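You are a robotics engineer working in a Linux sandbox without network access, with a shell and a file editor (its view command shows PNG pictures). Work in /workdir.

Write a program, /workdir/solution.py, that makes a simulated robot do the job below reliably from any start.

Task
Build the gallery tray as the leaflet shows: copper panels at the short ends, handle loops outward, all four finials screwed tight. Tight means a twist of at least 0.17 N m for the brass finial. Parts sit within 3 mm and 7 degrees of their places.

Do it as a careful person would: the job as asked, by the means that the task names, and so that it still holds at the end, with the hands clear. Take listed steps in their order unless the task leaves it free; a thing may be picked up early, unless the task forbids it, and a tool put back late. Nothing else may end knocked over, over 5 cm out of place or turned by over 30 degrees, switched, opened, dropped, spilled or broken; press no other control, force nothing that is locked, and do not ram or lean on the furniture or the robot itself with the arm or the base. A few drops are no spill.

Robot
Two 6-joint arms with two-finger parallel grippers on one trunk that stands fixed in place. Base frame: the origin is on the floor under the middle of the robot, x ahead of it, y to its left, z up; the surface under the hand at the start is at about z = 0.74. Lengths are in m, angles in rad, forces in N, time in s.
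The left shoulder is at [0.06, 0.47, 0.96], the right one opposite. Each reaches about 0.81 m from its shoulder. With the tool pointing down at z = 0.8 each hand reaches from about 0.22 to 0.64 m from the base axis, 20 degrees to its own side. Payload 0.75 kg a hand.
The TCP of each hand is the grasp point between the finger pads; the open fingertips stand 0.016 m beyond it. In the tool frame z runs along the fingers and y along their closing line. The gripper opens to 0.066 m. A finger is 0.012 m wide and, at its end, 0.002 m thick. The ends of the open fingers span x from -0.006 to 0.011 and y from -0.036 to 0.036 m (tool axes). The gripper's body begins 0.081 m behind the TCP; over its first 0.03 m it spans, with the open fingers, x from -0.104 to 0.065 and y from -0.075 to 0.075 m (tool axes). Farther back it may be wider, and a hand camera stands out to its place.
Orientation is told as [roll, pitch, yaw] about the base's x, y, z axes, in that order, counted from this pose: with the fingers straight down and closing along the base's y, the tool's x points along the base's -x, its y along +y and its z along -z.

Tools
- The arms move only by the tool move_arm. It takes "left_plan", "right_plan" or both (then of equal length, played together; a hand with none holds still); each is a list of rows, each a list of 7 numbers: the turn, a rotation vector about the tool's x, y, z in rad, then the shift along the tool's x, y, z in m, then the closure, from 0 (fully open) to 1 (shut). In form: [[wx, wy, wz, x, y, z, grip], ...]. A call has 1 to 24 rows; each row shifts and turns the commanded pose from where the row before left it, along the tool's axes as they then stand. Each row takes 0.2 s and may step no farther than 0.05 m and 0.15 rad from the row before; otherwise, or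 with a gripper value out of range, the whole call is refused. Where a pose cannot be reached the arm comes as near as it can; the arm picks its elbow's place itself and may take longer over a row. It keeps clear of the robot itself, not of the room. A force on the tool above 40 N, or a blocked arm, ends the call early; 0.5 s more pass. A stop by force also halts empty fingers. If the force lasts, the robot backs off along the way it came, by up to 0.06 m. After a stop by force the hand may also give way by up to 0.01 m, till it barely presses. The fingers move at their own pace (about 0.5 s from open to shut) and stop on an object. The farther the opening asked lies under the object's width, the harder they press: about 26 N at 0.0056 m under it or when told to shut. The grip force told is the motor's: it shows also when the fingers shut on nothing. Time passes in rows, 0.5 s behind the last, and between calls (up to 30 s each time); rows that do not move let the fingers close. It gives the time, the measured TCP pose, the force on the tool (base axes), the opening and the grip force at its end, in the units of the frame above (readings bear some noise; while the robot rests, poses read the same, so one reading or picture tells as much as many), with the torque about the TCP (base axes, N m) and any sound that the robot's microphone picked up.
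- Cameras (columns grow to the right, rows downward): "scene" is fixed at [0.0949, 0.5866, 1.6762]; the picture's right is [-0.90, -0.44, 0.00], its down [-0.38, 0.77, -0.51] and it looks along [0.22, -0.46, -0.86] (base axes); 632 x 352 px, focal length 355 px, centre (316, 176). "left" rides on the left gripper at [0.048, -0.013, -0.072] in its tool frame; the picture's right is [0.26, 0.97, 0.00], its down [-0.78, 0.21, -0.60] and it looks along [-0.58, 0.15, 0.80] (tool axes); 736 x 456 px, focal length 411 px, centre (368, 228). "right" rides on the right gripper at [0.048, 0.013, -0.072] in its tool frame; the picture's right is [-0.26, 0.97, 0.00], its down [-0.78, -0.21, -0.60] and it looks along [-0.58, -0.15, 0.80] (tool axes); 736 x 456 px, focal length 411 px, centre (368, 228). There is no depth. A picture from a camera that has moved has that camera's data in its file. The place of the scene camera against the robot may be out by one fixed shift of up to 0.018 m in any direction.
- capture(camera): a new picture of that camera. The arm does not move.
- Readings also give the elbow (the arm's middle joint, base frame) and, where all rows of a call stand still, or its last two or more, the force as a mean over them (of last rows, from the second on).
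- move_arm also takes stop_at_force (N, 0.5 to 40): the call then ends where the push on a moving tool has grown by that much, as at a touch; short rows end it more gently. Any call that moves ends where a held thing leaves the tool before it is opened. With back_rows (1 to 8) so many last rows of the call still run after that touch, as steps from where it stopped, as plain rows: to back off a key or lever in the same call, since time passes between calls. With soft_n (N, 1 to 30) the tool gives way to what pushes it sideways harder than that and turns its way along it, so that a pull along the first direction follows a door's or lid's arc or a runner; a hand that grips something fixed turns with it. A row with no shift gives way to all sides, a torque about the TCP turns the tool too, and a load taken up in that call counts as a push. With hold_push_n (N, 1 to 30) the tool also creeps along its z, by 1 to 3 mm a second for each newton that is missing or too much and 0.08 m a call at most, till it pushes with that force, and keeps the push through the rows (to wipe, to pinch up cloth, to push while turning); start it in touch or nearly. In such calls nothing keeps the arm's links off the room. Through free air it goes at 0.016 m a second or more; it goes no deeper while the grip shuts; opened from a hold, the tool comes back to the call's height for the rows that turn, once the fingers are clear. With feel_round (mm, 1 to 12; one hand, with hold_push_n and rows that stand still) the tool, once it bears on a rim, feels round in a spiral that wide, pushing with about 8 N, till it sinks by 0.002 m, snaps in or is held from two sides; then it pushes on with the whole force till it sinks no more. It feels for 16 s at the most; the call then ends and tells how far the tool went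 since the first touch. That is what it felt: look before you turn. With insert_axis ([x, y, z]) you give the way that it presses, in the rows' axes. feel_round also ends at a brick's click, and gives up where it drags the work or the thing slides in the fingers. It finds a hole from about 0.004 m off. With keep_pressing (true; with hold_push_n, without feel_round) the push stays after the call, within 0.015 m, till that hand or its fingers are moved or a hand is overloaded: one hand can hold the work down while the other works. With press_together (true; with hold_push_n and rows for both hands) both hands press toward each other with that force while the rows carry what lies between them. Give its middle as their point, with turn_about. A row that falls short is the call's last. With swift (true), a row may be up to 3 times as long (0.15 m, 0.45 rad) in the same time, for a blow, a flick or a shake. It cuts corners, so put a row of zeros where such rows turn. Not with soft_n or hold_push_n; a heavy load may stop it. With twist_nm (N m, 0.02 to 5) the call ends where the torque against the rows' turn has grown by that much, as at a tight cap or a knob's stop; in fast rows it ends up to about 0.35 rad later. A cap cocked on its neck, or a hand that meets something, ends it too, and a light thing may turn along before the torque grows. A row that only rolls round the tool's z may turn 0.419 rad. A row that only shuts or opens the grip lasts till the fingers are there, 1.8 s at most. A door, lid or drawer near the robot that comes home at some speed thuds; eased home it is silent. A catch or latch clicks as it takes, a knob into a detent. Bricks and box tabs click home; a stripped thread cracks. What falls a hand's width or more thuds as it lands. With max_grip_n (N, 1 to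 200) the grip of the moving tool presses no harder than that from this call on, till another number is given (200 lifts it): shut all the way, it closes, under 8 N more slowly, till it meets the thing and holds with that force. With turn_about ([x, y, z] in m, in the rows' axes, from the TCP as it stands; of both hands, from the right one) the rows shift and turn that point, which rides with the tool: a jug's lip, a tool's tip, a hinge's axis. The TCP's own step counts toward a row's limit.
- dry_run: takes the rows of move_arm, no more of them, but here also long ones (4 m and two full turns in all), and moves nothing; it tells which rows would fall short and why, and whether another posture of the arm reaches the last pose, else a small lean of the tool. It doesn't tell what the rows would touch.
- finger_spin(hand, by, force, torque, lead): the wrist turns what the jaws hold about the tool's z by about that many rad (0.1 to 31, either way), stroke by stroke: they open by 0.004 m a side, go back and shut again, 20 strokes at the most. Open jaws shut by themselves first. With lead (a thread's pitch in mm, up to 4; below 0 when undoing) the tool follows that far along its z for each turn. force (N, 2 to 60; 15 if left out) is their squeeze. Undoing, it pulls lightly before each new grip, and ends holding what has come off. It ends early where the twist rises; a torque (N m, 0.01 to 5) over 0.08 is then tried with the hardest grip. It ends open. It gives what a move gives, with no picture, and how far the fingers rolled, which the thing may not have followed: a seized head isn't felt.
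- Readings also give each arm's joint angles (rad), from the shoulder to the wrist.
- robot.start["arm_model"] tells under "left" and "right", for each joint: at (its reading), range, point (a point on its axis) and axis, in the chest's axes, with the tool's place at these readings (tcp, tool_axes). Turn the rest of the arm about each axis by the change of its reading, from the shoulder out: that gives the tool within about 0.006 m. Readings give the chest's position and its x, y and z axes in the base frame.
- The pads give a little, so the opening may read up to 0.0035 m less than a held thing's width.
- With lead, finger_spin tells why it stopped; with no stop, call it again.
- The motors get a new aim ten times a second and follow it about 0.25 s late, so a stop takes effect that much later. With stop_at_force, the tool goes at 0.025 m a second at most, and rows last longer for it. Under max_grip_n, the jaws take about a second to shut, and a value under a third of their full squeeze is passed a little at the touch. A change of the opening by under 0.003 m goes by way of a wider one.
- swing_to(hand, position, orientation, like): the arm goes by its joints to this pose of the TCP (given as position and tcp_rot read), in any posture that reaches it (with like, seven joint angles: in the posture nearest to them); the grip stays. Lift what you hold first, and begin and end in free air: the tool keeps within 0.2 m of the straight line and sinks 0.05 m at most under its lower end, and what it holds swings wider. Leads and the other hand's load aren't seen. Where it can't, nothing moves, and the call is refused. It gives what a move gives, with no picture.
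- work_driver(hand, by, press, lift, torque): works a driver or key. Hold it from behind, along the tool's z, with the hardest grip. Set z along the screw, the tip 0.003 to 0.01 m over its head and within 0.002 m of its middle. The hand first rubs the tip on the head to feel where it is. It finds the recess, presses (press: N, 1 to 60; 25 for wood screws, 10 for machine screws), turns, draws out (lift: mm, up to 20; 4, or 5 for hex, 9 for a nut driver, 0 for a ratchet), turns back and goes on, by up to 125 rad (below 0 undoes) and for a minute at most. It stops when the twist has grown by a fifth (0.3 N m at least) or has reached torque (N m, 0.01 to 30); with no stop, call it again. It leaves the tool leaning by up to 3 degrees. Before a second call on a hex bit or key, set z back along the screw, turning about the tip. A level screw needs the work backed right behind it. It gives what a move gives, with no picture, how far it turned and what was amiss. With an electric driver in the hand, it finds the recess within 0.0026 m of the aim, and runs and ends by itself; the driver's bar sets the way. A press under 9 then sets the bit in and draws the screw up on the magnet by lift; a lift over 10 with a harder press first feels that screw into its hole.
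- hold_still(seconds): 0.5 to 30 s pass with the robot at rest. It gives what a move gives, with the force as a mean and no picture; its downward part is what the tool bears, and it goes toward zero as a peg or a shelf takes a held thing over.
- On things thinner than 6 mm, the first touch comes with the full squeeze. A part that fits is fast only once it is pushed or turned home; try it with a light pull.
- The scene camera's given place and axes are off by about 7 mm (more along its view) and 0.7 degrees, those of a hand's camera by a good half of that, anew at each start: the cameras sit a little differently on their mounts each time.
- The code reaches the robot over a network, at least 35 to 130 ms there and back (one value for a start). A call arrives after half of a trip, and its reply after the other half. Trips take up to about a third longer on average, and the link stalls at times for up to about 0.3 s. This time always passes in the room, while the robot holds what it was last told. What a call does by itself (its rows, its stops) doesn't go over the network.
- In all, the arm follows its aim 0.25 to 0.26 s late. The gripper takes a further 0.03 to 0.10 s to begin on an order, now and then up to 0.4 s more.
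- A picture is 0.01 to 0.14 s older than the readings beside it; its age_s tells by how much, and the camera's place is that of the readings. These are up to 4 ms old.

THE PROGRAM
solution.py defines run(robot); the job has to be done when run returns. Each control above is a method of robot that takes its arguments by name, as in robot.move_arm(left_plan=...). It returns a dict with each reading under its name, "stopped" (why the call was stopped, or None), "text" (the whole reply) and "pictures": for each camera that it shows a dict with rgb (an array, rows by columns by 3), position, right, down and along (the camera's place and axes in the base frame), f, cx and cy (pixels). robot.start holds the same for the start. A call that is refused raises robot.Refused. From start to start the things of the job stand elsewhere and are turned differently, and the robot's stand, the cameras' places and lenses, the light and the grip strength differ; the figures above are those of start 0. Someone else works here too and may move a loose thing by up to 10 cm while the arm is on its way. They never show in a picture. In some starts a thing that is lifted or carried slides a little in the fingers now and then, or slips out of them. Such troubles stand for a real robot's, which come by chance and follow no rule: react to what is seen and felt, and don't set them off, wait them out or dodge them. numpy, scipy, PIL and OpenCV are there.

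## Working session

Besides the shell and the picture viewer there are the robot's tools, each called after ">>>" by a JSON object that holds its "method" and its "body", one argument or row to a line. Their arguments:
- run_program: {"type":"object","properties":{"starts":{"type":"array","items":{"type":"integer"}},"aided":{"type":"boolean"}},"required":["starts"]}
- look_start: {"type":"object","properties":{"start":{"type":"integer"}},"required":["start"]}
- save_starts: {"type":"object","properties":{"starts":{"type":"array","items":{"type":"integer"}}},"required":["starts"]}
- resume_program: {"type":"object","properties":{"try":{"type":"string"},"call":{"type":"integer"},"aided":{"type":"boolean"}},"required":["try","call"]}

Start 0 reads:
time: 0.0
left_position: [0.3604, 0.3143, 0.992]
left_tcp_rot: [0.005, 0.012, -0.002]
left_ft_force: [0.0, -0.7, -0.9]
left_torque: [-0.02, -0.03, 0.02]
left_finger_gap: 0.0661
left_grasp_force: 0.0
left_joint angles: [0.476, -0.033, 0.0, 1.84, 0.002, 1.349, 0.475]
left_elbow: [0.1039, 0.447, 1.2621]
right_position: [0.3419, -0.0821, 0.9636]
right_tcp_rot: [-0.016, 0.009, 0.004]
right_ft_force: [-0.2, -0.2, 0.7]
right_torque: [-0.03, 0.0, 0.0]
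right_finger_gap: 0.0661
right_grasp_force: 0.0
right_joint angles: [0.942, 0.457, 0.0, 1.246, 0.0, 1.457, 0.937]
right_elbow: [0.1689, -0.3201, 1.203]
chest position: [-0.0001, -0.0001, 0.9602]
chest axes: [[1.0, -0.0002, 0.0], [0.0002, 1.0, 0.0], [0.0, 0.0, 1.0]]
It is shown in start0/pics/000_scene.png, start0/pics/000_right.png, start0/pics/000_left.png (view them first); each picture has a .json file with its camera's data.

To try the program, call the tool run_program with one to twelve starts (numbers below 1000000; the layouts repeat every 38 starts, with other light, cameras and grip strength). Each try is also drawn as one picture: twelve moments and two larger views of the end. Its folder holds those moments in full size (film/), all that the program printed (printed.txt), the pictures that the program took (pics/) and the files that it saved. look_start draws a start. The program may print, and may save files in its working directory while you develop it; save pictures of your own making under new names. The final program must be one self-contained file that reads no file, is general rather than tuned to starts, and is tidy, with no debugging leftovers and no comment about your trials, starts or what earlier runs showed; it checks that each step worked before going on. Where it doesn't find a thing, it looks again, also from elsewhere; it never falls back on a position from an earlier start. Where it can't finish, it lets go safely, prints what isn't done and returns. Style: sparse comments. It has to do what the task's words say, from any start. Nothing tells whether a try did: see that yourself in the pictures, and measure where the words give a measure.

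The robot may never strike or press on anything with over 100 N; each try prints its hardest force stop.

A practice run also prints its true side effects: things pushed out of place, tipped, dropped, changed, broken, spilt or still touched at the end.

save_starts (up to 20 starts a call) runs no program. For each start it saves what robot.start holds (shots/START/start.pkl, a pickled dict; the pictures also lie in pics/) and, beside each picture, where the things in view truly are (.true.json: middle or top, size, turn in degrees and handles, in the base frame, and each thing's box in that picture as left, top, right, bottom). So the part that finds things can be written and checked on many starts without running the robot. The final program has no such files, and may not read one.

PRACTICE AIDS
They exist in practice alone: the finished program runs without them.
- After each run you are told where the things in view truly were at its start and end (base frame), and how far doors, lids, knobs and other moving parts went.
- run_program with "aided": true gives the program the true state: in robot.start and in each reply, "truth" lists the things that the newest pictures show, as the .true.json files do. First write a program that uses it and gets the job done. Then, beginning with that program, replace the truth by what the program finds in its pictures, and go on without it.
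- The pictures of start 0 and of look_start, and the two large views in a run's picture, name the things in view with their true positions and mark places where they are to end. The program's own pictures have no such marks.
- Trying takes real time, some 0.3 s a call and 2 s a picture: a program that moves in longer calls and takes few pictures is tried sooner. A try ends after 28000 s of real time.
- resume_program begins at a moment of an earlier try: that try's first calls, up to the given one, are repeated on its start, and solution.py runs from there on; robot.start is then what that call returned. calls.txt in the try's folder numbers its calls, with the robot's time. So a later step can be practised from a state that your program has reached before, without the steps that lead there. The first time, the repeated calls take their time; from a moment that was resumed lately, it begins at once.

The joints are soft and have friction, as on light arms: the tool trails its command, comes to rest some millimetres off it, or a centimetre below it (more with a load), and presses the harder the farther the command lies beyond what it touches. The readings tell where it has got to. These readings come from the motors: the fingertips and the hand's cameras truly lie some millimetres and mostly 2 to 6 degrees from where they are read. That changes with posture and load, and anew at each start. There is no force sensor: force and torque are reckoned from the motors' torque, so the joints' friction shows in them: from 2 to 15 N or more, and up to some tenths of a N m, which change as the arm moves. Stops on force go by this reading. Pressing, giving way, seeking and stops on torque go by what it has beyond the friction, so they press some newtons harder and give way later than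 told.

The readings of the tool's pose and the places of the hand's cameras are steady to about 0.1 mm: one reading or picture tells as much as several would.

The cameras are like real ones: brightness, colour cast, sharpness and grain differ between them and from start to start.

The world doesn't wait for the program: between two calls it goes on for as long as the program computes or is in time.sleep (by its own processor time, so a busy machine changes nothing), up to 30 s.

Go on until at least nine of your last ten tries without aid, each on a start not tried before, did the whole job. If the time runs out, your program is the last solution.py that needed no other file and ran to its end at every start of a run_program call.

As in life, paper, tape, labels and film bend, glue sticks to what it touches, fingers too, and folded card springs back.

```bash
cd /workdir; ls -laR . | head -60; cat start0/pics/*.json; nproc; free -g
```

```text
.:
total 16
drwxr-xr-x  4 agent agent 4096 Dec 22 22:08 .
drwxr-xr-x 22 root  root  4096 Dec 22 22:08 ..
drwxr-xr-x  2 agent agent 4096 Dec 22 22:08 pics
drwxr-xr-x  3 agent agent 4096 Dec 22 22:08 start0

./pics:
total 8
drwxr-xr-x 2 agent agent 4096 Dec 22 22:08 .
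drwxr-xr-x 4 agent agent 4096 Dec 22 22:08 ..

./start0:
total 12
drwxr-xr-x 3 agent agent 4096 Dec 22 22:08 .
drwxr-xr-x 4 agent agent 4096 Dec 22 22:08 ..
drwxr-xr-x 2 agent agent 4096 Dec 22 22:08 pics

./start0/pics:
total 1352
drwxr-xr-x 2 agent agent   4096 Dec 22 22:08 .
drwxr-xr-x 3 agent agent   4096 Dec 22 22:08 ..
-rw-r--r-- 1 agent agent    196 Jan  1  1970 000_left.json
-rw-r--r-- 1 agent agent 469611 Jan  1  1970 000_left.png
-rw-r--r-- 1 agent agent    201 Jan  1  1970 000_right.json
-rw-r--r-- 1 agent agent 522324 Jan  1  1970 000_right.png
-rw-r--r-- 1 agent agent    198 Jan  1  1970 000_scene.json
-rw-r--r-- 1 agent agent 367007 Jan  1  1970 000_scene.png
{"position": [0.3137, 0.3017, 1.0642], "right": [-0.2547, 0.967, 0.008], "down": [0.7837, 0.2016, 0.5874], "along": [0.5665, 0.1558, -0.8092], "f": 410.9, "cx": 368.0, "cy": 228.0, "age_s": 0.049}{"position": [0.2953, -0.0673, 1.0362], "right": [0.2519, 0.9676, -0.0176], "down": [0.7821, -0.1928, 0.5925], "along": [0.5698, -0.1631, -0.8054], "f": 410.9, "cx": 368.0, "cy": 228.0, "age_s": 0.025}{"position": [0.0949, 0.5866, 1.6762], "right": [-0.8994, -0.4371, 0.0], "down": [-0.3751, 0.7717, -0.5136], "along": [0.2245, -0.4619, -0.858], "f": 355.4, "cx": 316.0, "cy": 176.0, "age_s": 0.026}2
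               total        used        free      shared  buff/cache   available
Mem:               3           0           3           0           0           3
Swap:              0           0           0
```

View /workdir/start0/pics/000_scene.png

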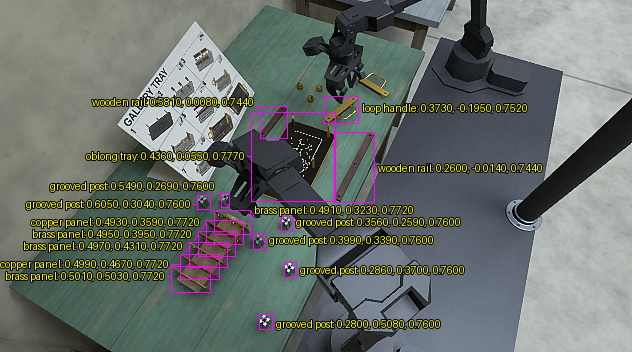

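View /workdir/start0/pics/000_right.png

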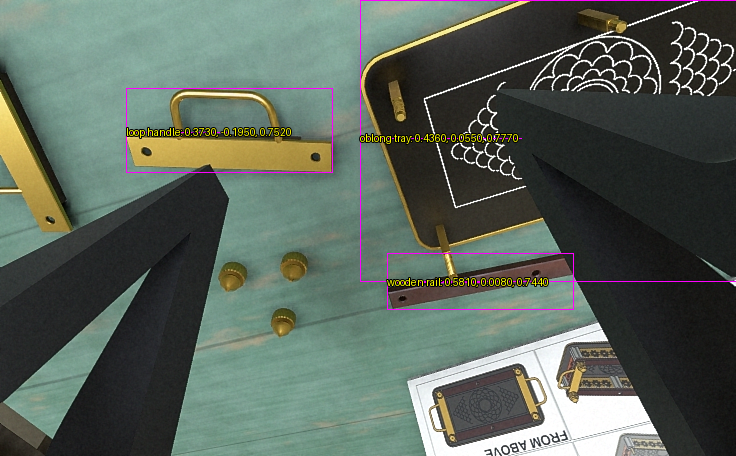

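View /workdir/start0/pics/000_left.png

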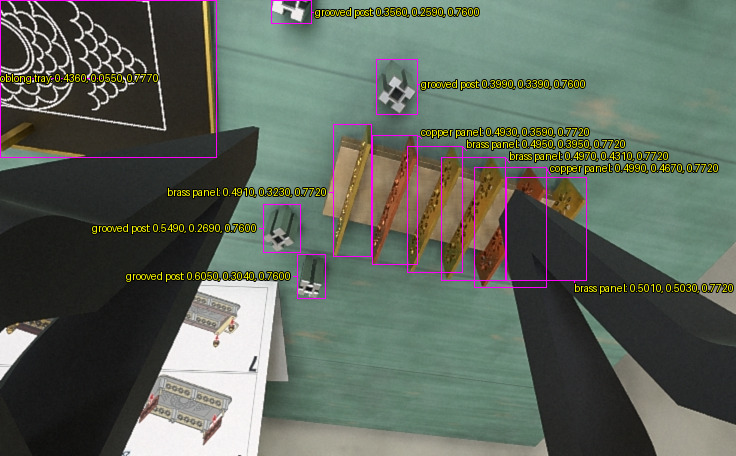

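>>> {"method": "save_starts", "body": {
  "starts": [0,1,2,3,4,5,6,7,8,9,10,11,12,13,14,15,16,17,18,19]
}}

```text
shots/0: start.pkl, pics/000_scene.true.json, pics/000_right.true.json, pics/000_left.true.json
shots/1: start.pkl, pics/000_scene.true.json, pics/000_right.true.json, pics/000_left.true.json
shots/2: start.pkl, pics/000_scene.true.json, pics/000_right.true.json, pics/000_left.true.json
shots/3: start.pkl, pics/000_scene.true.json, pics/000_right.true.json, pics/000_left.true.json
shots/4: start.pkl, pics/000_scene.true.json, pics/000_right.true.json, pics/000_left.true.json
shots/5: start.pkl, pics/000_scene.true.json, pics/000_right.true.json, pics/000_left.true.json
shots/6: start.pkl, pics/000_scene.true.json, pics/000_right.true.json, pics/000_left.true.json
shots/7: start.pkl, pics/000_scene.true.json, pics/000_right.true.json, pics/000_left.true.json
shots/8: start.pkl, pics/000_scene.true.json, pics/000_right.true.json, pics/000_left.true.json
shots/9: start.pkl, pics/000_scene.true.json, pics/000_right.true.json, pics/000_left.true.json
shots/10: start.pkl, pics/000_scene.true.json, pics/000_right.true.json, pics/000_left.true.json
shots/11: start.pkl, pics/000_scene.true.json, pics/000_right.true.json, pics/000_left.true.json
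shots/12: start.pkl, pics/000_scene.true.json, pics/000_right.true.json, pics/000_left.true.json
shots/13: start.pkl, pics/000_scene.true.json, pics/000_right.true.json, pics/000_left.true.json
shots/14: start.pkl, pics/000_scene.true.json, pics/000_right.true.json, pics/000_left.true.json
shots/15: start.pkl, pics/000_scene.true.json, pics/000_right.true.json, pics/000_left.true.json
shots/16: start.pkl, pics/000_scene.true.json, pics/000_right.true.json, pics/000_left.true.json
shots/17: start.pkl, pics/000_scene.true.json, pics/000_right.true.json, pics/000_left.true.json
shots/18: start.pkl, pics/000_scene.true.json, pics/000_right.true.json, pics/000_left.true.json
shots/19: start.pkl, pics/000_scene.true.json, pics/000_right.true.json, pics/000_left.true.json
```

>>> {"method": "look_start", "body": {
  "start": 1
}}

```text
time: 0.0
left_position: [0.3333, 0.1162, 1.047]
left_tcp_rot: [0.014, 0.01, -0.003]
left_ft_force: [0.8, 0.4, 0.0]
left_torque: [0.01, -0.02, 0.02]
left_finger_gap: 0.0659
left_grasp_force: 0.1
left_joint angles: [0.913, 0.321, 0.0, 1.18, 0.0, 1.658, 0.908]
left_elbow: [0.1529, 0.3501, 1.2261]
right_position: [0.3579, -0.2152, 1.0273]
right_tcp_rot: [-0.009, 0.011, 0.004]
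right_ft_force: [0.5, -0.1, 0.7]
right_torque: [-0.01, 0.01, -0.05]
right_finger_gap: 0.0659
right_grasp_force: 0.0
right_joint angles: [0.707, 0.122, 0.0, 1.527, 0.002, 1.506, 0.703]
right_elbow: [0.133, -0.408, 1.251]
chest position: [0.0, 0.0, 0.9599]
chest axes: [[1.0, -0.0002, 0.0], [0.0002, 1.0, 0.0], [0.0, 0.0, 1.0]]
pictures: runs/002_start1/pics/000_scene.png, runs/002_start1/pics/000_right.png, runs/002_start1/pics/000_left.png
```

```bash
cd /workdir; ls shots/0 shots/0/pics; for c in scene right left; do echo $c; cat shots/0/pics/000_$c.true.json; echo; done; python3 -c "
import pickle
d=pickle.load(open('shots/0/start.pkl','rb'))
for k,v in d.items():
    if k=='pictures':
        for c,p in v.items(): print(c,{a:(b if a!='rgb' else b.shape) for a,b in p.items()})
    else: print(k,':',v)
"; python3 -V; pip list 2>/dev/null
```

```text
shots/0:
pics
start.pkl

shots/0/pics:
000_left.json
000_left.png
000_left.true.json
000_right.json
000_right.png
000_right.true.json
000_scene.json
000_scene.png
000_scene.true.json
scene
{"time_s": 0.0, "things": [{"name": "oblong tray", "centre": [0.436, 0.055, 0.777], "size": [0.294, 0.169, 0.075], "yaw": 93.0, "tilt": 0, "foot_top_z": [0.74, 0.815], "box": [251, 112, 335, 201]}, {"name": "grooved post", "centre": [0.286, 0.37, 0.76], "size": [0.02, 0.02, 0.04], "yaw": -118.0, "tilt": 0, "foot_top_z": [0.74, 0.78], "box": [284, 262, 296, 277]}, {"name": "grooved post", "centre": [0.399, 0.339, 0.76], "size": [0.02, 0.02, 0.04], "yaw": -22.0, "tilt": 0, "foot_top_z": [0.74, 0.78], "box": [253, 234, 265, 249]}, {"name": "grooved post", "centre": [0.605, 0.304, 0.76], "size": [0.02, 0.02, 0.04], "yaw": -97.0, "tilt": 0, "foot_top_z": [0.74, 0.78], "box": [197, 195, 210, 209]}, {"name": "grooved post", "centre": [0.28, 0.508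, 0.76], "size": [0.02, 0.02, 0.04], "yaw": 172.0, "tilt": 0, "foot_top_z": [0.74, 0.78], "box": [259, 314, 272, 329]}, {"name": "grooved post", "centre": [0.549, 0.269, 0.76], "size": [0.02, 0.02, 0.04], "yaw": 44.0, "tilt": 0, "foot_top_z": [0.74, 0.78], "box": [221, 193, 229, 207]}, {"name": "grooved post", "centre": [0.356, 0.259, 0.76], "size": [0.02, 0.02, 0.04], "yaw": 82.0, "tilt": 0, "foot_top_z": [0.74, 0.78], "box": [281, 216, 292, 231]}, {"name": "brass panel", "centre": [0.501, 0.503, 0.772], "size": [0.112, 0.003, 0.039], "yaw": -3.0, "tilt": 0, "foot_top_z": [0.752, 0.791], "box": [171, 266, 210, 292]}, {"name": "brass panel", "centre": [0.497, 0.431, 0.772], "size": [0.112, 0.003, 0.039], "yaw": -3.0, "tilt": 0, "foot_top_z": [0.752, 0.791], "box": [189, 242, 227, 267]}, {"name": "brass panel", "centre": [0.495, 0.395, 0.772], "size": [0.112, 0.003, 0.039], "yaw": -3.0, "tilt": 0, "foot_top_z": [0.752, 0.791], "box": [198, 231, 235, 256]}, {"name": "brass panel", "centre": [0.491, 0.323, 0.772], "size": [0.112, 0.003, 0.039], "yaw": -3.0, "tilt": 0, "foot_top_z": [0.752, 0.791], "box": [214, 210, 250, 234]}, {"name": "copper panel", "centre": [0.499, 0.467, 0.772], "size": [0.112, 0.003, 0.039], "yaw": -3.0, "tilt": 0, "foot_top_z": [0.752, 0.791], "box": [180, 254, 219, 279]}, {"name": "copper panel", "centre": [0.493, 0.359, 0.772], "size": [0.112, 0.003, 0.039], "yaw": -3.0, "tilt": 0, "foot_top_z": [0.752, 0.791], "box": [206, 220, 243, 244]}, {"name": "wooden rail", "centre": [0.26, -0.014, 0.744], "size": [0.274, 0.022, 0.009], "yaw": -90.0, "tilt": 0, "foot_top_z": [0.74, 0.749], "box": [334, 132, 374, 202]}, {"name": "wooden rail", "centre": [0.581, 0.008, 0.744], "size": [0.274, 0.022, 0.009], "yaw": -93.0, "tilt": 0, "foot_top_z": [0.74, 0.749],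 "box": [260, 106, 287, 138]}, {"name": "loop handle", "centre": [0.373, -0.195, 0.752], "size": [0.063, 0.149, 0.023], "yaw": 161.0, "tilt": 0, "foot_top_z": [0.74, 0.763], "box": [324, 96, 358, 123]}]}
right
{"time_s": 0.0, "things": [{"name": "oblong tray", "centre": [0.436, 0.055, 0.777], "size": [0.294, 0.169, 0.075], "yaw": 93.0, "tilt": 0, "foot_top_z": [0.74, 0.815], "box": [360, 0, 736, 281]}, {"name": "grooved post", "centre": [0.286, 0.37, 0.76], "size": [0.02, 0.02, 0.04], "yaw": -118.0, "tilt": 0, "foot_top_z": [0.74, 0.78]}, {"name": "grooved post", "centre": [0.399, 0.339, 0.76], "size": [0.02, 0.02, 0.04], "yaw": -22.0, "tilt": 0, "foot_top_z": [0.74, 0.78]}, {"name": "grooved post", "centre": [0.605, 0.304, 0.76], "size": [0.02, 0.02, 0.04], "yaw": -97.0, "tilt": 0, "foot_top_z": [0.74, 0.78]}, {"name": "grooved post", "centre": [0.28, 0.508, 0.76], "size": [0.02, 0.02, 0.04], "yaw": 172.0, "tilt": 0, "foot_top_z": [0.74, 0.78]}, {"name": "grooved post", "centre": [0.549, 0.269, 0.76], "size": [0.02, 0.02, 0.04], "yaw": 44.0, "tilt": 0, "foot_top_z": [0.74, 0.78]}, {"name": "grooved post", "centre": [0.356, 0.259, 0.76], "size": [0.02, 0.02, 0.04], "yaw": 82.0, "tilt": 0, "foot_top_z": [0.74, 0.78]}, {"name": "brass panel", "centre": [0.501, 0.503, 0.772], "size": [0.112, 0.003, 0.039], "yaw": -3.0, "tilt": 0, "foot_top_z": [0.752, 0.791]}, {"name": "brass panel", "centre": [0.497, 0.431, 0.772], "size": [0.112, 0.003, 0.039], "yaw": -3.0, "tilt": 0, "foot_top_z": [0.752, 0.791]}, {"name": "brass panel", "centre": [0.495, 0.395, 0.772], "size": [0.112, 0.003, 0.039], "yaw": -3.0, "tilt": 0, "foot_top_z": [0.752, 0.791]}, {"name": "brass panel", "centre": [0.491, 0.323, 0.772], "size": [0.112, 0.003, 0.039], "yaw": -3.0, "tilt": 0, "foot_top_z": [0.752, 0.791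]}, {"name": "copper panel", "centre": [0.499, 0.467, 0.772], "size": [0.112, 0.003, 0.039], "yaw": -3.0, "tilt": 0, "foot_top_z": [0.752, 0.791]}, {"name": "copper panel", "centre": [0.493, 0.359, 0.772], "size": [0.112, 0.003, 0.039], "yaw": -3.0, "tilt": 0, "foot_top_z": [0.752, 0.791]}, {"name": "wooden rail", "centre": [0.26, -0.014, 0.744], "size": [0.274, 0.022, 0.009], "yaw": -90.0, "tilt": 0, "foot_top_z": [0.74, 0.749]}, {"name": "wooden rail", "centre": [0.581, 0.008, 0.744], "size": [0.274, 0.022, 0.009], "yaw": -93.0, "tilt": 0, "foot_top_z": [0.74, 0.749], "box": [387, 253, 573, 309]}, {"name": "loop handle", "centre": [0.373, -0.195, 0.752], "size": [0.063, 0.149, 0.023], "yaw": 161.0, "tilt": 0, "foot_top_z": [0.74, 0.763], "box": [126, 88, 332, 172]}]}
left
{"time_s": 0.0, "things": [{"name": "oblong tray", "centre": [0.436, 0.055, 0.777], "size": [0.294, 0.169, 0.075], "yaw": 93.0, "tilt": 0, "foot_top_z": [0.74, 0.815], "box": [0, 0, 216, 157]}, {"name": "grooved post", "centre": [0.286, 0.37, 0.76], "size": [0.02, 0.02, 0.04], "yaw": -118.0, "tilt": 0, "foot_top_z": [0.74, 0.78]}, {"name": "grooved post", "centre": [0.399, 0.339, 0.76], "size": [0.02, 0.02, 0.04], "yaw": -22.0, "tilt": 0, "foot_top_z": [0.74, 0.78], "box": [376, 59, 417, 114]}, {"name": "grooved post", "centre": [0.605, 0.304, 0.76], "size": [0.02, 0.02, 0.04], "yaw": -97.0, "tilt": 0, "foot_top_z": [0.74, 0.78], "box": [297, 254, 325, 298]}, {"name": "grooved post", "centre": [0.28, 0.508, 0.76], "size": [0.02, 0.02, 0.04], "yaw": 172.0, "tilt": 0, "foot_top_z": [0.74, 0.78]}, {"name": "grooved post", "centre": [0.549, 0.269, 0.76], "size": [0.02, 0.02, 0.04], "yaw": 44.0, "tilt": 0, "foot_top_z": [0.74, 0.78], "box": [263, 204, 300, 252]}, {"name": "grooved post", "centre": [0.356,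 0.259, 0.76], "size": [0.02, 0.02, 0.04], "yaw": 82.0, "tilt": 0, "foot_top_z": [0.74, 0.78], "box": [271, 0, 311, 23]}, {"name": "brass panel", "centre": [0.501, 0.503, 0.772], "size": [0.112, 0.003, 0.039], "yaw": -3.0, "tilt": 0, "foot_top_z": [0.752, 0.791], "box": [506, 177, 586, 280]}, {"name": "brass panel", "centre": [0.497, 0.431, 0.772], "size": [0.112, 0.003, 0.039], "yaw": -3.0, "tilt": 0, "foot_top_z": [0.752, 0.791], "box": [441, 157, 505, 280]}, {"name": "brass panel", "centre": [0.495, 0.395, 0.772], "size": [0.112, 0.003, 0.039], "yaw": -3.0, "tilt": 0, "foot_top_z": [0.752, 0.791], "box": [407, 146, 462, 272]}, {"name": "brass panel", "centre": [0.491, 0.323, 0.772], "size": [0.112, 0.003, 0.039], "yaw": -3.0, "tilt": 0, "foot_top_z": [0.752, 0.791], "box": [333, 124, 371, 256]}, {"name": "copper panel", "centre": [0.499, 0.467, 0.772], "size": [0.112, 0.003, 0.039], "yaw": -3.0, "tilt": 0, "foot_top_z": [0.752, 0.791], "box": [474, 167, 546, 287]}, {"name": "copper panel", "centre": [0.493, 0.359, 0.772], "size": [0.112, 0.003, 0.039], "yaw": -3.0, "tilt": 0, "foot_top_z": [0.752, 0.791], "box": [372, 135, 417, 264]}, {"name": "wooden rail", "centre": [0.26, -0.014, 0.744], "size": [0.274, 0.022, 0.009], "yaw": -90.0, "tilt": 0, "foot_top_z": [0.74, 0.749]}, {"name": "wooden rail", "centre": [0.581, 0.008, 0.744], "size": [0.274, 0.022, 0.009], "yaw": -93.0, "tilt": 0, "foot_top_z": [0.74, 0.749]}, {"name": "loop handle", "centre": [0.373, -0.195, 0.752], "size": [0.063, 0.149, 0.023], "yaw": 161.0, "tilt": 0, "foot_top_z": [0.74, 0.763]}]}
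stopped : None
text : time: 0.0
left_position: [0.3604, 0.3143, 0.992]
left_tcp_rot: [0.005, 0.012, -0.002]
left_ft_force: [0.0, -0.7, -0.9]
left_torque: [-0.02, -0.03, 0.02]
left_finger_gap: 0.0661
left_grasp_force: 0.0
left_joint angles: [0.476, -0.033, 0.0, 1.84, 0.002, 1.349, 0.475]
left_elbow: [0.1039, 0.447, 1.2621]
right_position: [0.3419, -0.0821, 0.9636]
right_tcp_rot: [-0.016, 0.009, 0.004]
right_ft_force: [-0.2, -0.2, 0.7]
right_torque: [-0.03, 0.0, 0.0]
right_finger_gap: 0.0661
right_grasp_force: 0.0
right_joint angles: [0.942, 0.457, 0.0, 1.246, 0.0, 1.457, 0.937]
right_elbow: [0.1689, -0.3201, 1.203]
chest position: [-0.0001, -0.0001, 0.9602]
chest axes: [[1.0, -0.0002, 0.0], [0.0002, 1.0, 0.0], [0.0, 0.0, 1.0]]
time : 0.0
left_position : [0.3604, 0.3143, 0.992]
left_tcp_rot : [0.005, 0.012, -0.002]
left_ft_force : [0.0, -0.7, -0.9]
left_torque : [-0.02, -0.03, 0.02]
left_finger_gap : 0.0661
left_grasp_force : 0.0
left_joint angles : [0.476, -0.033, 0.0, 1.84, 0.002, 1.349, 0.475]
left_elbow : [0.1039, 0.447, 1.2621]
right_position : [0.3419, -0.0821, 0.9636]
right_tcp_rot : [-0.016, 0.009, 0.004]
right_ft_force : [-0.2, -0.2, 0.7]
right_torque : [-0.03, 0.0, 0.0]
right_finger_gap : 0.0661
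right_grasp_force : 0.0
right_joint angles : [0.942, 0.457, 0.0, 1.246, 0.0, 1.457, 0.937]
right_elbow : [0.1689, -0.3201, 1.203]
chest position : [-0.0001, -0.0001, 0.9602]
chest axes : [[1.0, -0.0002, 0.0], [0.0002, 1.0, 0.0], [0.0, 0.0, 1.0]]
scene {'position': array([0.0949, 0.5866, 1.6762]), 'right': array([-0.8994, -0.4371,  0.    ]), 'down': array([-0.3751,  0.7717, -0.5136]), 'along': array([ 0.2245, -0.4619, -0.858 ]), 'f': 355.4, 'cx': 316.0, 'cy': 176.0, 'age_s': 0.026, 'rgb': (352, 632, 3)}
right {'position': array([ 0.2953, -0.0673,  1.0362]), 'right': array([ 0.2519,  0.9676, -0.0176]), 'down': array([ 0.7821, -0.1928,  0.5925]), 'along': array([ 0.5698, -0.1631, -0.8054]), 'f': 410.9, 'cx': 368.0, 'cy': 228.0, 'age_s': 0.025, 'rgb': (456, 736, 3)}
left {'position': array([0.3137, 0.3017, 1.0642]), 'right': array([-0.2547,  0.967 ,  0.008 ]), 'down': array([0.7837, 0.2016, 0.5874]), 'along': array([ 0.5665,  0.1558, -0.8092]), 'f': 410.9, 'cx': 368.0, 'cy': 228.0, 'age_s': 0.049, 'rgb': (456, 736, 3)}
arm_model : {'left': {'at': [0.47665, -0.03316, 0.00017, 1.8401, 0.00175, 1.34914, 0.47421], 'range': [[-3.05433, 3.05433], [-1.81514, 1.22173], [0.0, 0.0], [0.03491, 3.10669], [-3.05433, 3.05433], [-1.8326, 2.19911], [-3.05433, 3.05433]], 'point': [[0.06, 0.47, -0.048], [0.06, 0.47, 0.0], [0.06, 0.47, 0.0], [0.1041, 0.4472, 0.3018], [0.2768, 0.358, 0.255], [0.3632, 0.3134, 0.2316], [0.3618, 0.314, 0.1269]], 'axis': [[0.0, 0.0, -1.0], [0.4588, 0.8885, 0.0], [0.0, 0.0, 0.0], [0.4588, 0.8885, 0.0], [-0.8639, 0.4461, 0.234], [0.4585, 0.8887, -0.0016], [0.0136, -0.0052, 0.9999]], 'slides': [False, False, False, False, False, False, False], 'tcp': [0.3606, 0.3145, 0.0319], 'tool_axes': [[-0.9999, 0.0012, 0.0128], [0.0012, 1.0, 0.0052], [-0.0128, 0.0052, -0.9999]]},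 'right': {'at': [0.94265, 0.45693, 0.0, 1.24599, -0.0007, 1.45683, 0.93759], 'range': [[-3.05433, 3.05433], [-1.81514, 1.22173], [0.0, 0.0], [0.03491, 3.10669], [-3.05433, 3.05433], [-1.8326, 2.19911], [-3.05433, 3.05433]], 'point': [[0.06, -0.47, -0.0481], [0.06, -0.47, 0.0], [0.06, -0.47, 0.0], [0.1692, -0.3197, 0.243], [0.2857, -0.1592, 0.2166], [0.3439, -0.079, 0.2034], [0.3429, -0.0806, 0.0987]], 'axis': [[0.0, 0.0, 1.0], [-0.8091, 0.5876, 0.0], [0.0, 0.0, 0.0], [-0.8091, 0.5876, 0.0], [0.5825, 0.8021, -0.1317], [-0.8092, 0.5875, -0.0007], [-0.0101, -0.0151, -0.9998]], 'slides': [False, False, False, False, False, False, False], 'tcp': [0.342, -0.082, 0.0037], 'tool_axes': [[-0.9999, -0.0043, 0.0094], [-0.0045, 0.9999, -0.015], [-0.0093, -0.0151, -0.9998]]}}
Python 3.13.15
```

>>> {"method": "save_starts", "body": {
  "starts": [20,21,22,23,24,25,26,27,28,29,30,31,32,33,34,35,36,37]
}}

```text
shots/20: start.pkl, pics/000_scene.true.json, pics/000_right.true.json, pics/000_left.true.json
shots/21: start.pkl, pics/000_scene.true.json, pics/000_right.true.json, pics/000_left.true.json
shots/22: start.pkl, pics/000_scene.true.json, pics/000_right.true.json, pics/000_left.true.json
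shots/23: start.pkl, pics/000_scene.true.json, pics/000_right.true.json, pics/000_left.true.json
shots/24: start.pkl, pics/000_scene.true.json, pics/000_right.true.json, pics/000_left.true.json
shots/25: start.pkl, pics/000_scene.true.json, pics/000_right.true.json, pics/000_left.true.json
shots/26: start.pkl, pics/000_scene.true.json, pics/000_right.true.json, pics/000_left.true.json
shots/27: start.pkl, pics/000_scene.true.json, pics/000_right.true.json, pics/000_left.true.json
shots/28: start.pkl, pics/000_scene.true.json, pics/000_right.true.json, pics/000_left.true.json
shots/29: start.pkl, pics/000_scene.true.json, pics/000_right.true.json, pics/000_left.true.json
shots/30: start.pkl, pics/000_scene.true.json, pics/000_right.true.json, pics/000_left.true.json
shots/31: start.pkl, pics/000_scene.true.json, pics/000_right.true.json, pics/000_left.true.json
shots/32: start.pkl, pics/000_scene.true.json, pics/000_right.true.json, pics/000_left.true.json
shots/33: start.pkl, pics/000_scene.true.json, pics/000_right.true.json, pics/000_left.true.json
shots/34: start.pkl, pics/000_scene.true.json, pics/000_right.true.json, pics/000_left.true.json
shots/35: start.pkl, pics/000_scene.true.json, pics/000_right.true.json, pics/000_left.true.json
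shots/36: start.pkl, pics/000_scene.true.json, pics/000_right.true.json, pics/000_left.true.json
shots/37: start.pkl, pics/000_scene.true.json, pics/000_right.true.json, pics/000_left.true.json
```

View /workdir/runs/002_start1/pics/000_scene.png

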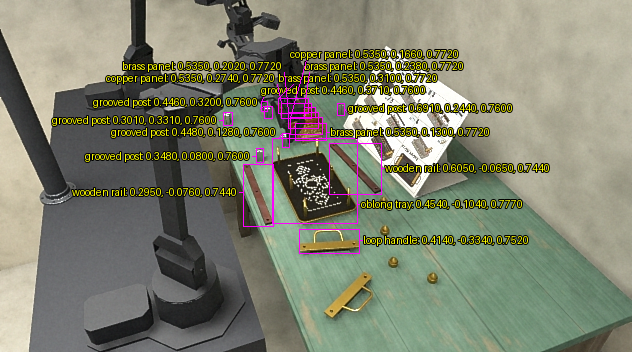

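```bash
cd /workdir; mkdir -p tmp dev; cat > dev/mont.py <<'E'
import pickle, numpy as np, cv2, json
for g in range(0,38,12):
    ims=[]
    for s in range(g,min(38,g+12)):
        d=pickle.load(open(f'shots/{s}/start.pkl','rb'))
        im=d['pictures']['scene']['rgb'][:,:,::-1].copy()
        p=d['pictures']['scene']
        print(s, im.shape, p['position'], p['along'], p['f'], d['pictures']['left']['rgb'].shape, d['pictures']['left']['f'], d['pictures']['right']['f'], d['left_position'], d['right_position'], d['chest position'])
        im=cv2.resize(im,(632,352))
        cv2.putText(im,str(s),(5,25),0,0.8,(0,0,255),2)
        ims.append(im)
    while len(ims)<12: ims.append(np.zeros_like(ims[0]))
    cv2.imwrite(f'tmp/m{g}.png',np.vstack([np.hstack(ims[i:i+3]) for i in range(0,12,3)]))
E
python3 dev/mont.py; python3 -c "import cv2,scipy,numpy;print(cv2.__version__,scipy.__version__,numpy.__version__)"; which gcc g++ cc; python3 -c "import torch" ; python3 -c "import sklearn"; python3 -c "import matplotlib"; python3 -c "import numba"
```

```text
0 (352, 632, 3) [0.0949 0.5866 1.6762] [ 0.2245 -0.4619 -0.858 ] 355.4 (456, 736, 3) 410.9 410.9 [0.3604, 0.3143, 0.992] [0.3419, -0.0821, 0.9636] [-0.0001, -0.0001, 0.9602]
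1 (352, 632, 3) [ 0.0889 -1.1309  1.6358] [ 0.2718  0.7405 -0.6147] 483.6 (456, 736, 3) 410.9 410.9 [0.3333, 0.1162, 1.047] [0.3579, -0.2152, 1.0273] [0.0, 0.0, 0.9599]
2 (352, 632, 3) [ 0.3412 -0.765   1.446 ] [ 0.1058  0.7375 -0.667 ] 354.0 (456, 736, 3) 410.9 410.9 [0.3556, 0.2196, 1.0242] [0.3226, -0.1416, 1.0015] [0.0001, 0.0001, 0.9601]
3 (352, 632, 3) [-0.1334 -0.8833  1.6593] [ 0.3723  0.681  -0.6305] 483.6 (456, 736, 3) 410.9 410.9 [0.3373, 0.2471, 1.0261] [0.3502, -0.0303, 0.9622] [0.0001, 0.0001, 0.96]
4 (352, 632, 3) [0.274  0.7244 1.6838] [ 0.1735 -0.5239 -0.8339] 312.6 (456, 736, 3) 410.9 410.9 [0.3017, 0.1845, 1.0726] [0.3398, -0.0925, 1.0104] [-0.0001, -0.0001, 0.96]
5 (352, 632, 3) [0.0459 0.6529 1.991 ] [ 0.2589 -0.4512 -0.8541] 436.6 (456, 736, 3) 410.9 410.9 [0.324, 0.1412, 1.0226] [0.3297, -0.1242, 1.0095] [-0.0, -0.0001, 0.96]
6 (352, 632, 3) [-0.3962 -0.8478  2.1633] [ 0.4445  0.4858 -0.7526] 483.6 (456, 736, 3) 410.9 410.9 [0.3138, 0.1633, 1.0635] [0.3206, -0.1474, 1.0127] [0.0001, -0.0, 0.9601]
7 (352, 632, 3) [ 0.2806 -0.8397  1.4463] [ 0.1397  0.7416 -0.6562] 367.9 (456, 736, 3) 410.9 410.9 [0.3155, 0.1595, 1.0276] [0.3369, -0.1036, 1.0254] [0.0002, 0.0001, 0.9601]
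8 (352, 632, 3) [-0.1939 -1.0036  2.0864] [ 0.3083  0.5966 -0.741 ] 483.6 (456, 736, 3) 410.9 410.9 [0.3993, 0.2508, 1.0212] [0.2849, -0.0448, 1.0557] [0.0, -0.0, 0.96]
9 (352, 632, 3) [0.1501 0.0073 1.8787] [ 0.107   0.0243 -0.994 ] 372.7 (456, 736, 3) 410.9 410.9 [0.382, 0.3391, 1.0684] [0.3429, -0.0791, 1.0254] [-0.0, -0.0001, 0.9601]
10 (352, 632, 3) [-0.3624 -0.833   1.7121] [ 0.5481  0.5479 -0.632 ] 483.6 (456, 736, 3) 410.9 410.9 [0.3351, 0.1097, 1.0247] [0.3181, -0.1519, 1.0234] [-0.0001, 0.0002, 0.9599]
11 (352, 632, 3) [ 0.2445 -0.7905  1.4143] [ 0.1984  0.7394 -0.6433] 354.8 (456, 736, 3) 410.9 410.9 [0.3236, 0.1419, 1.0394] [0.2603, -0.1261, 1.0876] [0.0, -0.0002, 0.9599]
12 (352, 632, 3) [ 0.0597 -0.8526  1.3914] [ 0.2788  0.7209 -0.6345] 425.9 (456, 736, 3) 410.9 410.9 [0.3411, 0.0892, 0.9945] [0.3814, -0.1675, 0.9638] [-0.0001, 0.0002, 0.96]
13 (352, 632, 3) [0.1176 0.6014 1.6672] [ 0.2778 -0.5615 -0.7795] 377.9 (456, 736, 3) 410.9 410.9 [0.2696, 0.1046, 1.0691] [0.3193, -0.1497, 1.0537] [0.0001, -0.0, 0.9599]
14 (352, 632, 3) [ 0.0269 -0.7761  1.8878] [ 0.2647  0.5445 -0.7959] 474.9 (456, 736, 3) 410.9 410.9 [0.3766, 0.1802, 0.9955] [0.3781, -0.176, 1.0055] [-0.0001, 0.0, 0.96]
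15 (352, 632, 3) [-0.1077 -0.6197  1.9445] [ 0.3856  0.4795 -0.7883] 431.9 (456, 736, 3) 410.9 410.9 [0.3917, 0.2339, 1.0103] [0.2797, -0.0715, 1.0753] [-0.0001, -0.0001, 0.96]
16 (352, 632, 3) [0.1337 0.505  1.6841] [ 0.1821 -0.4706 -0.8633] 371.2 (456, 736, 3) 410.9 410.9 [0.32, 0.15, 1.0359] [0.3739, -0.1834, 0.9923] [-0.0, -0.0, 0.9601]
17 (352, 632, 3) [ 0.0958 -0.6522  2.0053] [ 0.19   0.493 -0.849] 458.3 (456, 736, 3) 410.9 410.9 [0.4126, 0.3294, 1.0176] [0.2822, -0.0595, 1.0623] [-0.0001, 0.0, 0.96]
18 (352, 632, 3) [-0.2915 -0.7684  1.9129] [ 0.461   0.4195 -0.782 ] 483.6 (456, 736, 3) 410.9 410.9 [0.35, 0.031, 0.9619] [0.3652, -0.3062, 1.0036] [0.0, 0.0001, 0.96]
19 (352, 632, 3) [-0.3666 -0.9771  2.0649] [ 0.4552  0.5703 -0.6838] 483.6 (456, 736, 3) 410.9 410.9 [0.3684, 0.1966, 0.9852] [0.3327, -0.1164, 1.0111] [0.0001, 0.0, 0.9599]
20 (352, 632, 3) [ 0.3279 -0.8185  1.433 ] [ 0.0574  0.7681 -0.6377] 359.0 (456, 736, 3) 410.9 410.9 [0.3197, 0.1502, 1.0083] [0.3319, -0.117, 1.0308] [-0.0001, 0.0001, 0.9599]
21 (352, 632, 3) [-0.4836 -0.9861  1.9463] [ 0.5327  0.5594 -0.6351] 483.6 (456, 736, 3) 410.9 410.9 [0.3251, 0.1379, 1.0164] [0.3297, -0.1247, 1.0121] [0.0, 0.0, 0.9602]
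22 (352, 632, 3) [-0.436  -0.8243  2.0703] [ 0.4639  0.5293 -0.7104] 483.6 (456, 736, 3) 410.9 410.9 [0.4461, 0.4048, 1.0659] [0.3478, -0.0524, 0.9623] [-0.0002, 0.0001, 0.9599]
23 (352, 632, 3) [ 0.2481 -0.7836  1.4677] [ 0.1617  0.7187 -0.6762] 373.4 (456, 736, 3) 410.9 410.9 [0.2636, 0.1199, 1.075] [0.3678, -0.1962, 1.0045] [-0.0001, 0.0001, 0.9602]
24 (352, 632, 3) [ 0.0338 -0.0409  2.1984] [ 0.2136 -0.0124 -0.9769] 483.6 (456, 736, 3) 410.9 410.9 [0.2728, 0.0935, 1.08] [0.3283, -0.1276, 1.0055] [-0.0, 0.0, 0.9598]
25 (352, 632, 3) [0.2787 0.7105 1.551 ] [ 0.1248 -0.6185 -0.7759] 348.5 (456, 736, 3) 410.9 410.9 [0.3178, 0.155, 1.063] [0.3343, -0.1127, 1.0456] [-0.0, 0.0, 0.9599]
26 (352, 632, 3) [ 0.0931 -0.7876  1.3931] [ 0.2597  0.7213 -0.6421] 383.8 (456, 736, 3) 410.9 410.9 [0.37, 0.1937, 1.009] [0.2648, -0.1154, 1.0761] [0.0001, -0.0, 0.9602]
27 (352, 632, 3) [ 1.4000e-03 -8.7870e-01  1.7685e+00] [ 0.2303  0.6634 -0.7119] 483.6 (456, 736, 3) 410.9 410.9 [0.3972, 0.3694, 1.0282] [0.3461, -0.0634, 0.9625] [0.0, -0.0001, 0.9598]
28 (352, 632, 3) [-0.1963 -0.585   1.9263] [ 0.4301  0.4041 -0.8073] 483.6 (456, 736, 3) 410.9 410.9 [0.3551, 0.2201, 1.0213] [0.3271, -0.1319, 1.0008] [0.0001, 0.0, 0.9599]
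29 (352, 632, 3) [-0.0302 -0.5999  1.9742] [ 0.2937  0.4876 -0.8222] 483.6 (456, 736, 3) 410.9 410.9 [0.3931, 0.3226, 0.9937] [0.3523, -0.0082, 0.9624] [-0.0, 0.0, 0.9601]
30 (352, 632, 3) [-0.1915 -0.9171  2.1623] [ 0.3107  0.5603 -0.7678] 483.6 (456, 736, 3) 410.9 410.9 [0.344, 0.237, 1.0886] [0.2777, -0.0768, 1.0578] [0.0001, -0.0001, 0.9603]
31 (352, 632, 3) [ 0.0411 -0.4479  1.6288] [ 0.3209  0.465  -0.8251] 337.2 (456, 736, 3) 410.9 410.9 [0.3531, 0.2699, 1.0309] [0.348, -0.0498, 0.9624] [-0.0, -0.0002, 0.9598]
32 (352, 632, 3) [-0.528  -1.119   1.8546] [ 0.5288  0.6443 -0.5525] 483.6 (456, 736, 3) 410.9 410.9 [0.3674, 0.2478, 1.0467] [0.282, -0.0575, 1.0536] [0.0001, -0.0001, 0.9599]
33 (352, 632, 3) [-0.5876 -0.6299  1.5661] [ 0.6965  0.4953 -0.5192] 483.6 (456, 736, 3) 410.9 410.9 [0.3227, 0.1433, 1.024] [0.3306, -0.1222, 1.0355] [-0.0, -0.0001, 0.9601]
34 (352, 632, 3) [0.2081 0.5493 1.6553] [ 0.1291 -0.4724 -0.8719] 356.5 (456, 736, 3) 410.9 410.9 [0.3164, 0.1573, 1.0312] [0.271, -0.0995, 1.0701] [-0.0002, 0.0, 0.96]
35 (352, 632, 3) [0.2632 0.3178 1.8343] [ 0.1175 -0.2716 -0.9552] 293.3 (456, 736, 3) 410.9 410.9 [0.3653, 0.2025, 1.0298] [0.3331, -0.1141, 1.022] [0.0, -0.0001, 0.9602]
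36 (352, 632, 3) [0.0099 0.6039 1.6101] [ 0.3978 -0.5022 -0.7678] 395.6 (456, 736, 3) 410.9 410.9 [0.4136, 0.3348, 1.0472] [0.3487, -0.0466, 0.9618] [-0.0, -0.0, 0.96]
37 (352, 632, 3) [ 0.3044 -0.9111  1.2154] [ 0.1651  0.8862 -0.4328] 423.3 (456, 736, 3) 410.9 410.9 [0.3587, 0.2131, 0.9973] [0.346, -0.0639, 1.024] [-0.0001, -0.0001, 0.9599]
4.12.0 1.16.1 2.3.5which: no gcc in (/usr/local/sbin:/usr/local/bin:/usr/sbin:/usr/bin:/sbin:/bin)
which: no g++ in (/usr/local/sbin:/usr/local/bin:/usr/sbin:/usr/bin:/sbin:/bin)
which: no cc in (/usr/local/sbin:/usr/local/bin:/usr/sbin:/usr/bin:/sbin:/bin)
Traceback (most recent call last):
  File "<string>", line 1, in <module>
    import torch
ModuleNotFoundError: No module named 'torch'
Traceback (most recent call last):
  File "<string>", line 1, in <module>
    import sklearn
ModuleNotFoundError: No module named 'sklearn'
Traceback (most recent call last):
  File "<string>", line 1, in <module>
    import matplotlib
ModuleNotFoundError: No module named 'matplotlib'
Traceback (most recent call last):
  File "<string>", line 1, in <module>
    import numba
ModuleNotFoundError: No module named 'numba'
```

View /workdir/tmp/m0.png

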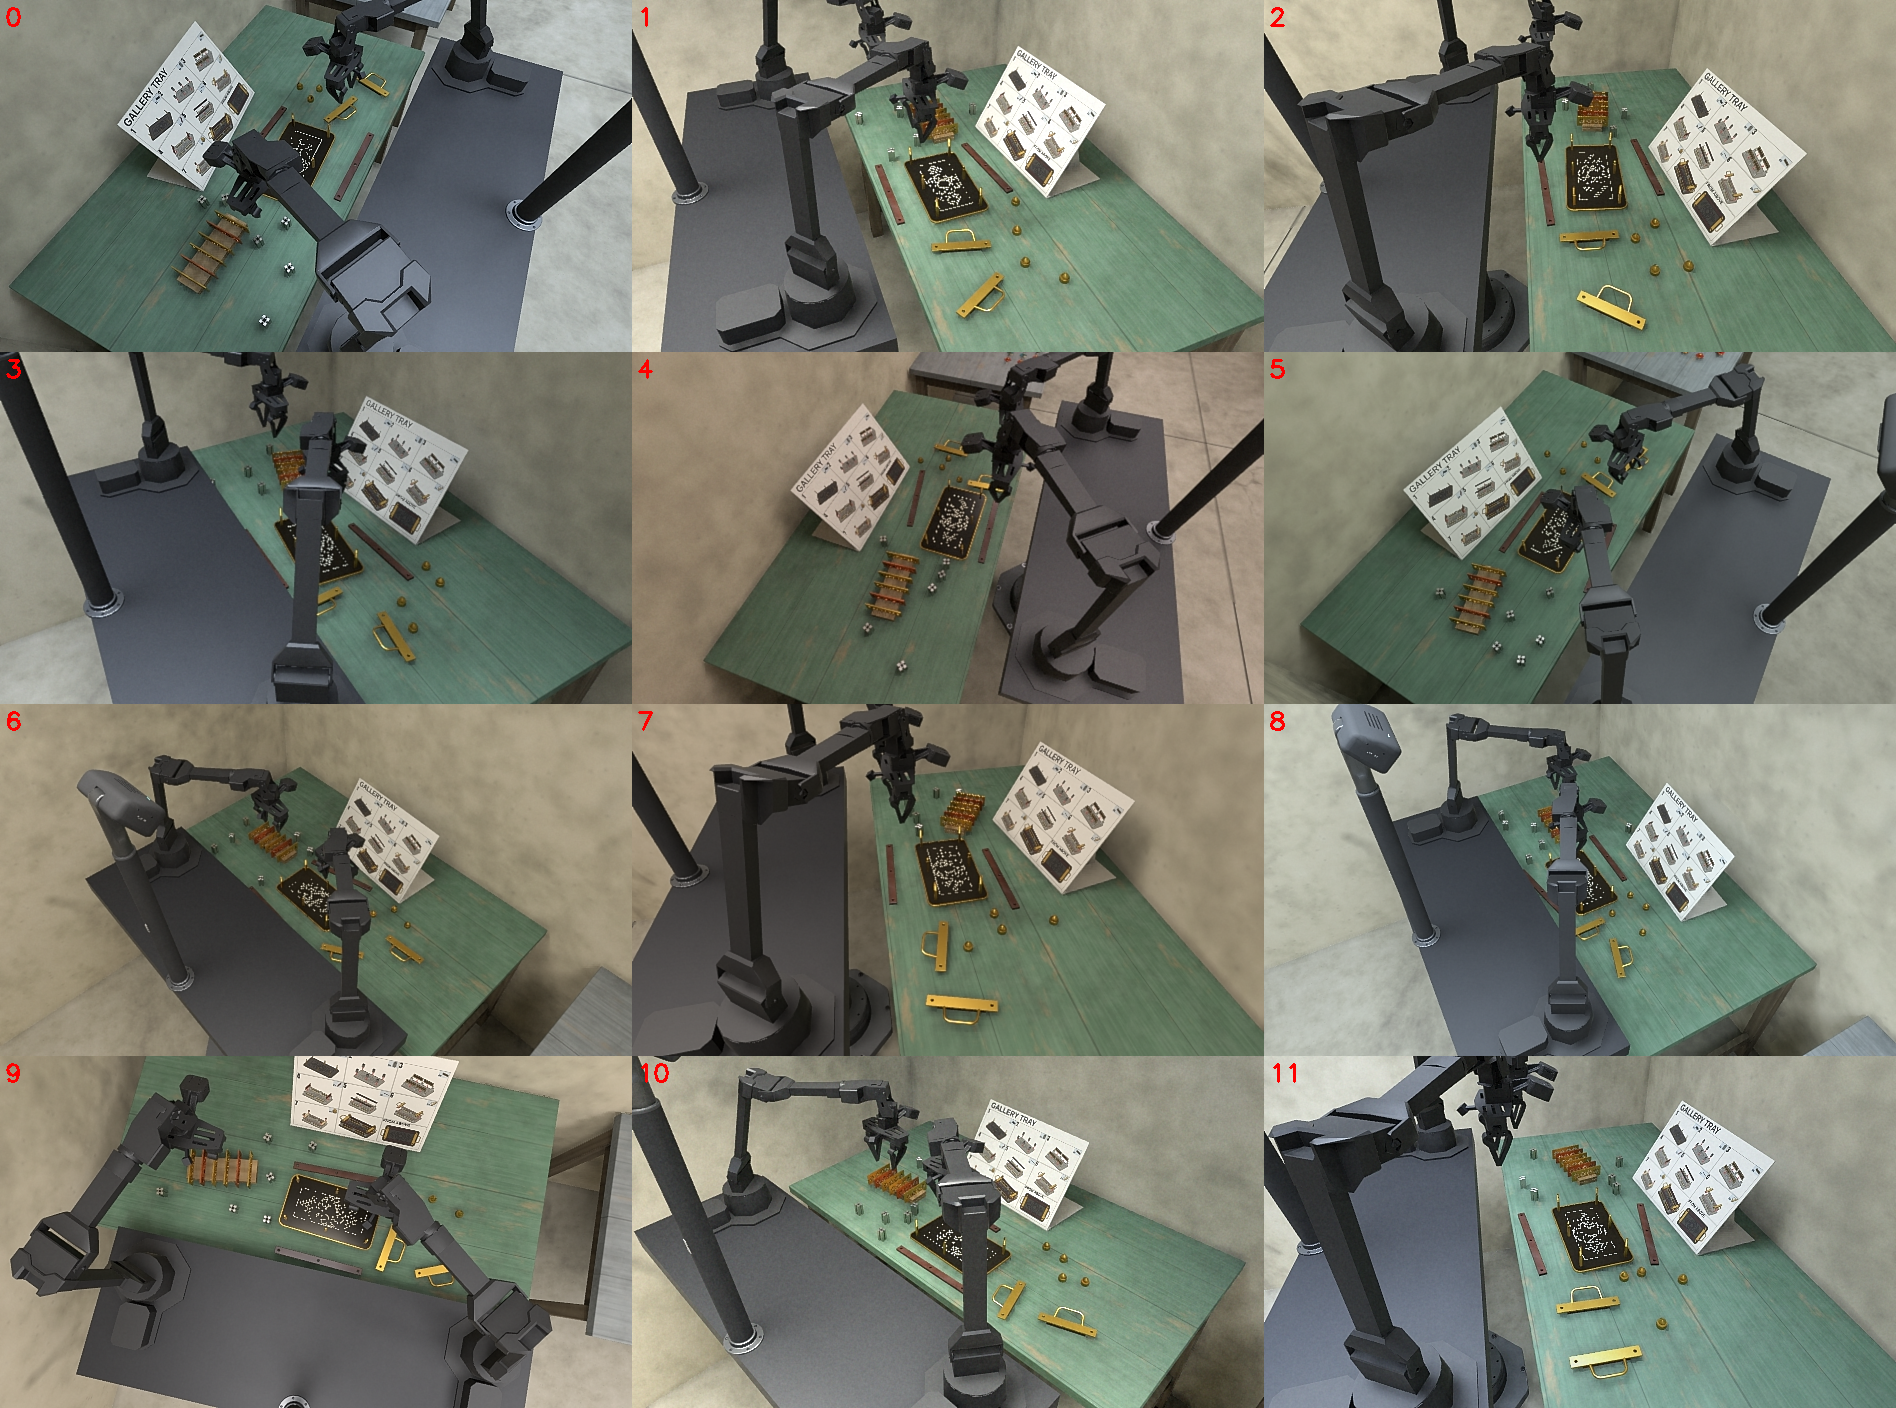

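```bash
cd /workdir; cat > dev/stats.py <<'E'
import json, numpy as np, collections
A=collections.defaultdict(list)
for s in range(38):
    T=json.load(open(f'shots/{s}/pics/000_scene.true.json'))['things']
    c=collections.Counter(t['name'] for t in T)
    if s<5: print(s,dict(c))
    for t in T:
        n=t['name']
        if n=='wooden rail': n+=' near' if t['centre'][0]<0.42 else ' far'
        A[n].append(t['centre']+[t.get('yaw',0)]+t['size'])
        ex=set(t)-{'name','centre','size','yaw','tilt','foot_top_z','box'}
        if ex: print(t)
np.set_printoptions(precision=3,suppress=True,linewidth=200)
for n,v in A.items():
    v=np.array(v); print(n,len(v),'\n ',v.min(0),'\n ',v.max(0))
    if 'post' not in n and 'brass p' not in n: print('  yaw',v[:,3].astype(int))
E
python3 dev/stats.py
```

```text
0 {'oblong tray': 1, 'grooved post': 6, 'brass panel': 4, 'copper panel': 2, 'wooden rail': 2, 'loop handle': 1}
1 {'oblong tray': 1, 'grooved post': 6, 'brass panel': 4, 'copper panel': 2, 'wooden rail': 2, 'loop handle': 1}
2 {'oblong tray': 1, 'grooved post': 5, 'brass panel': 4, 'copper panel': 2, 'wooden rail': 2, 'loop handle': 2}
3 {'oblong tray': 1, 'grooved post': 5, 'brass panel': 4, 'copper panel': 2, 'wooden rail': 2, 'loop handle': 2}
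4 {'oblong tray': 1, 'grooved post': 6, 'brass panel': 4, 'copper panel': 2, 'wooden rail': 2, 'loop handle': 1}
oblong tray 38 
  [  0.354  -0.106   0.777 -98.      0.294   0.169   0.075] 
  [ 0.496  0.116  0.777 93.     0.294  0.169  0.075]
  yaw [ 93 -91 -96 -96 -90  92 -90 -90 -90 -94 -91 -89 -88 -90 -87 -95 -89 -90 -87 -92 -93 -87 -91 -98 -93 -92 -95 -91  90 -91 -93 -86 -86 -89 -91 -92 -88 -89]
grooved post 221 
  [   0.21     0.043    0.76  -180.       0.02     0.02     0.04 ] 
  [  0.705   0.623   0.76  180.      0.02    0.02    0.04 ]
brass panel 151 
  [  0.329   0.129   0.772 -30.      0.112   0.003   0.039] 
  [ 0.63   0.527  0.772 30.     0.112  0.003  0.039]
copper panel 76 
  [  0.346   0.164   0.772 -30.      0.112   0.003   0.039] 
  [ 0.612  0.491  0.772 30.     0.112  0.003  0.039]
  yaw [ -3  -3   0   0 -11 -11 -16 -16   4   4  16  16   2   2 -30 -30  -2  -2   9   9   5   5  11  11  30  30  -8  -8 -10 -10  -2  -2 -13 -13 -28 -28  -9  -9  -7  -7   2   2   2   2  -6  -6  10  10  -1
  -1 -10 -10  -6  -6  14  14 -13 -13  -7  -7  -4  -4  -3  -3  -2  -2   6   6 -13 -13  28  28   5   5  -2  -2]
wooden rail near 35 
  [   0.207   -0.099    0.744 -178.       0.274    0.022    0.009] 
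  [ 0.354  0.2    0.744 99.     0.274  0.022  0.009]
  yaw [ -90  -91  -88  -89  -88   99  -94  -93  -80  -92  -89  -85  -85  -93 -102  -90  -89  -83   89  -96  -84  -89  -89  -83  -91 -178  -94  -92  -93  -98  -97  -82  -88  -91   89]
wooden rail far 38 
  [   0.489   -0.181    0.744 -107.       0.274    0.022    0.009] 
  [  0.648   0.146   0.744 101.      0.274   0.022   0.009]
  yaw [ -93  -83  -88   94  101  -88  -76  -89   89  -89  -94 -104   82   87   90  -79   88  -98  -91  -92  -90  -92   96   98  -94  -86  -92  -93  -90  -91  -91 -107  -95  -81  -84 -101  -89  -93]
loop handle 47 
  [   0.257   -0.478    0.752 -148.       0.063    0.149    0.023] 
  [  0.46   -0.109   0.752 172.      0.063   0.149   0.023]
  yaw [ 161   74  -94   55  -87  172  -86 -101 -148  166  -89  -99  106   85  -86   35  -67   89 -119   92  -87  -69  -78  -80  -89 -109   84  117 -111   96   85  -70  -89  -82 -103  170 -106   70   98
   62  -89  -61  -95  -89 -114  106 -123]
brass finial 2 
  [ 0.397 -0.207  0.754 86.     0.024  0.024  0.028] 
  [  0.494  -0.196   0.754 104.      0.024   0.024   0.028]
  yaw [104  86]
```

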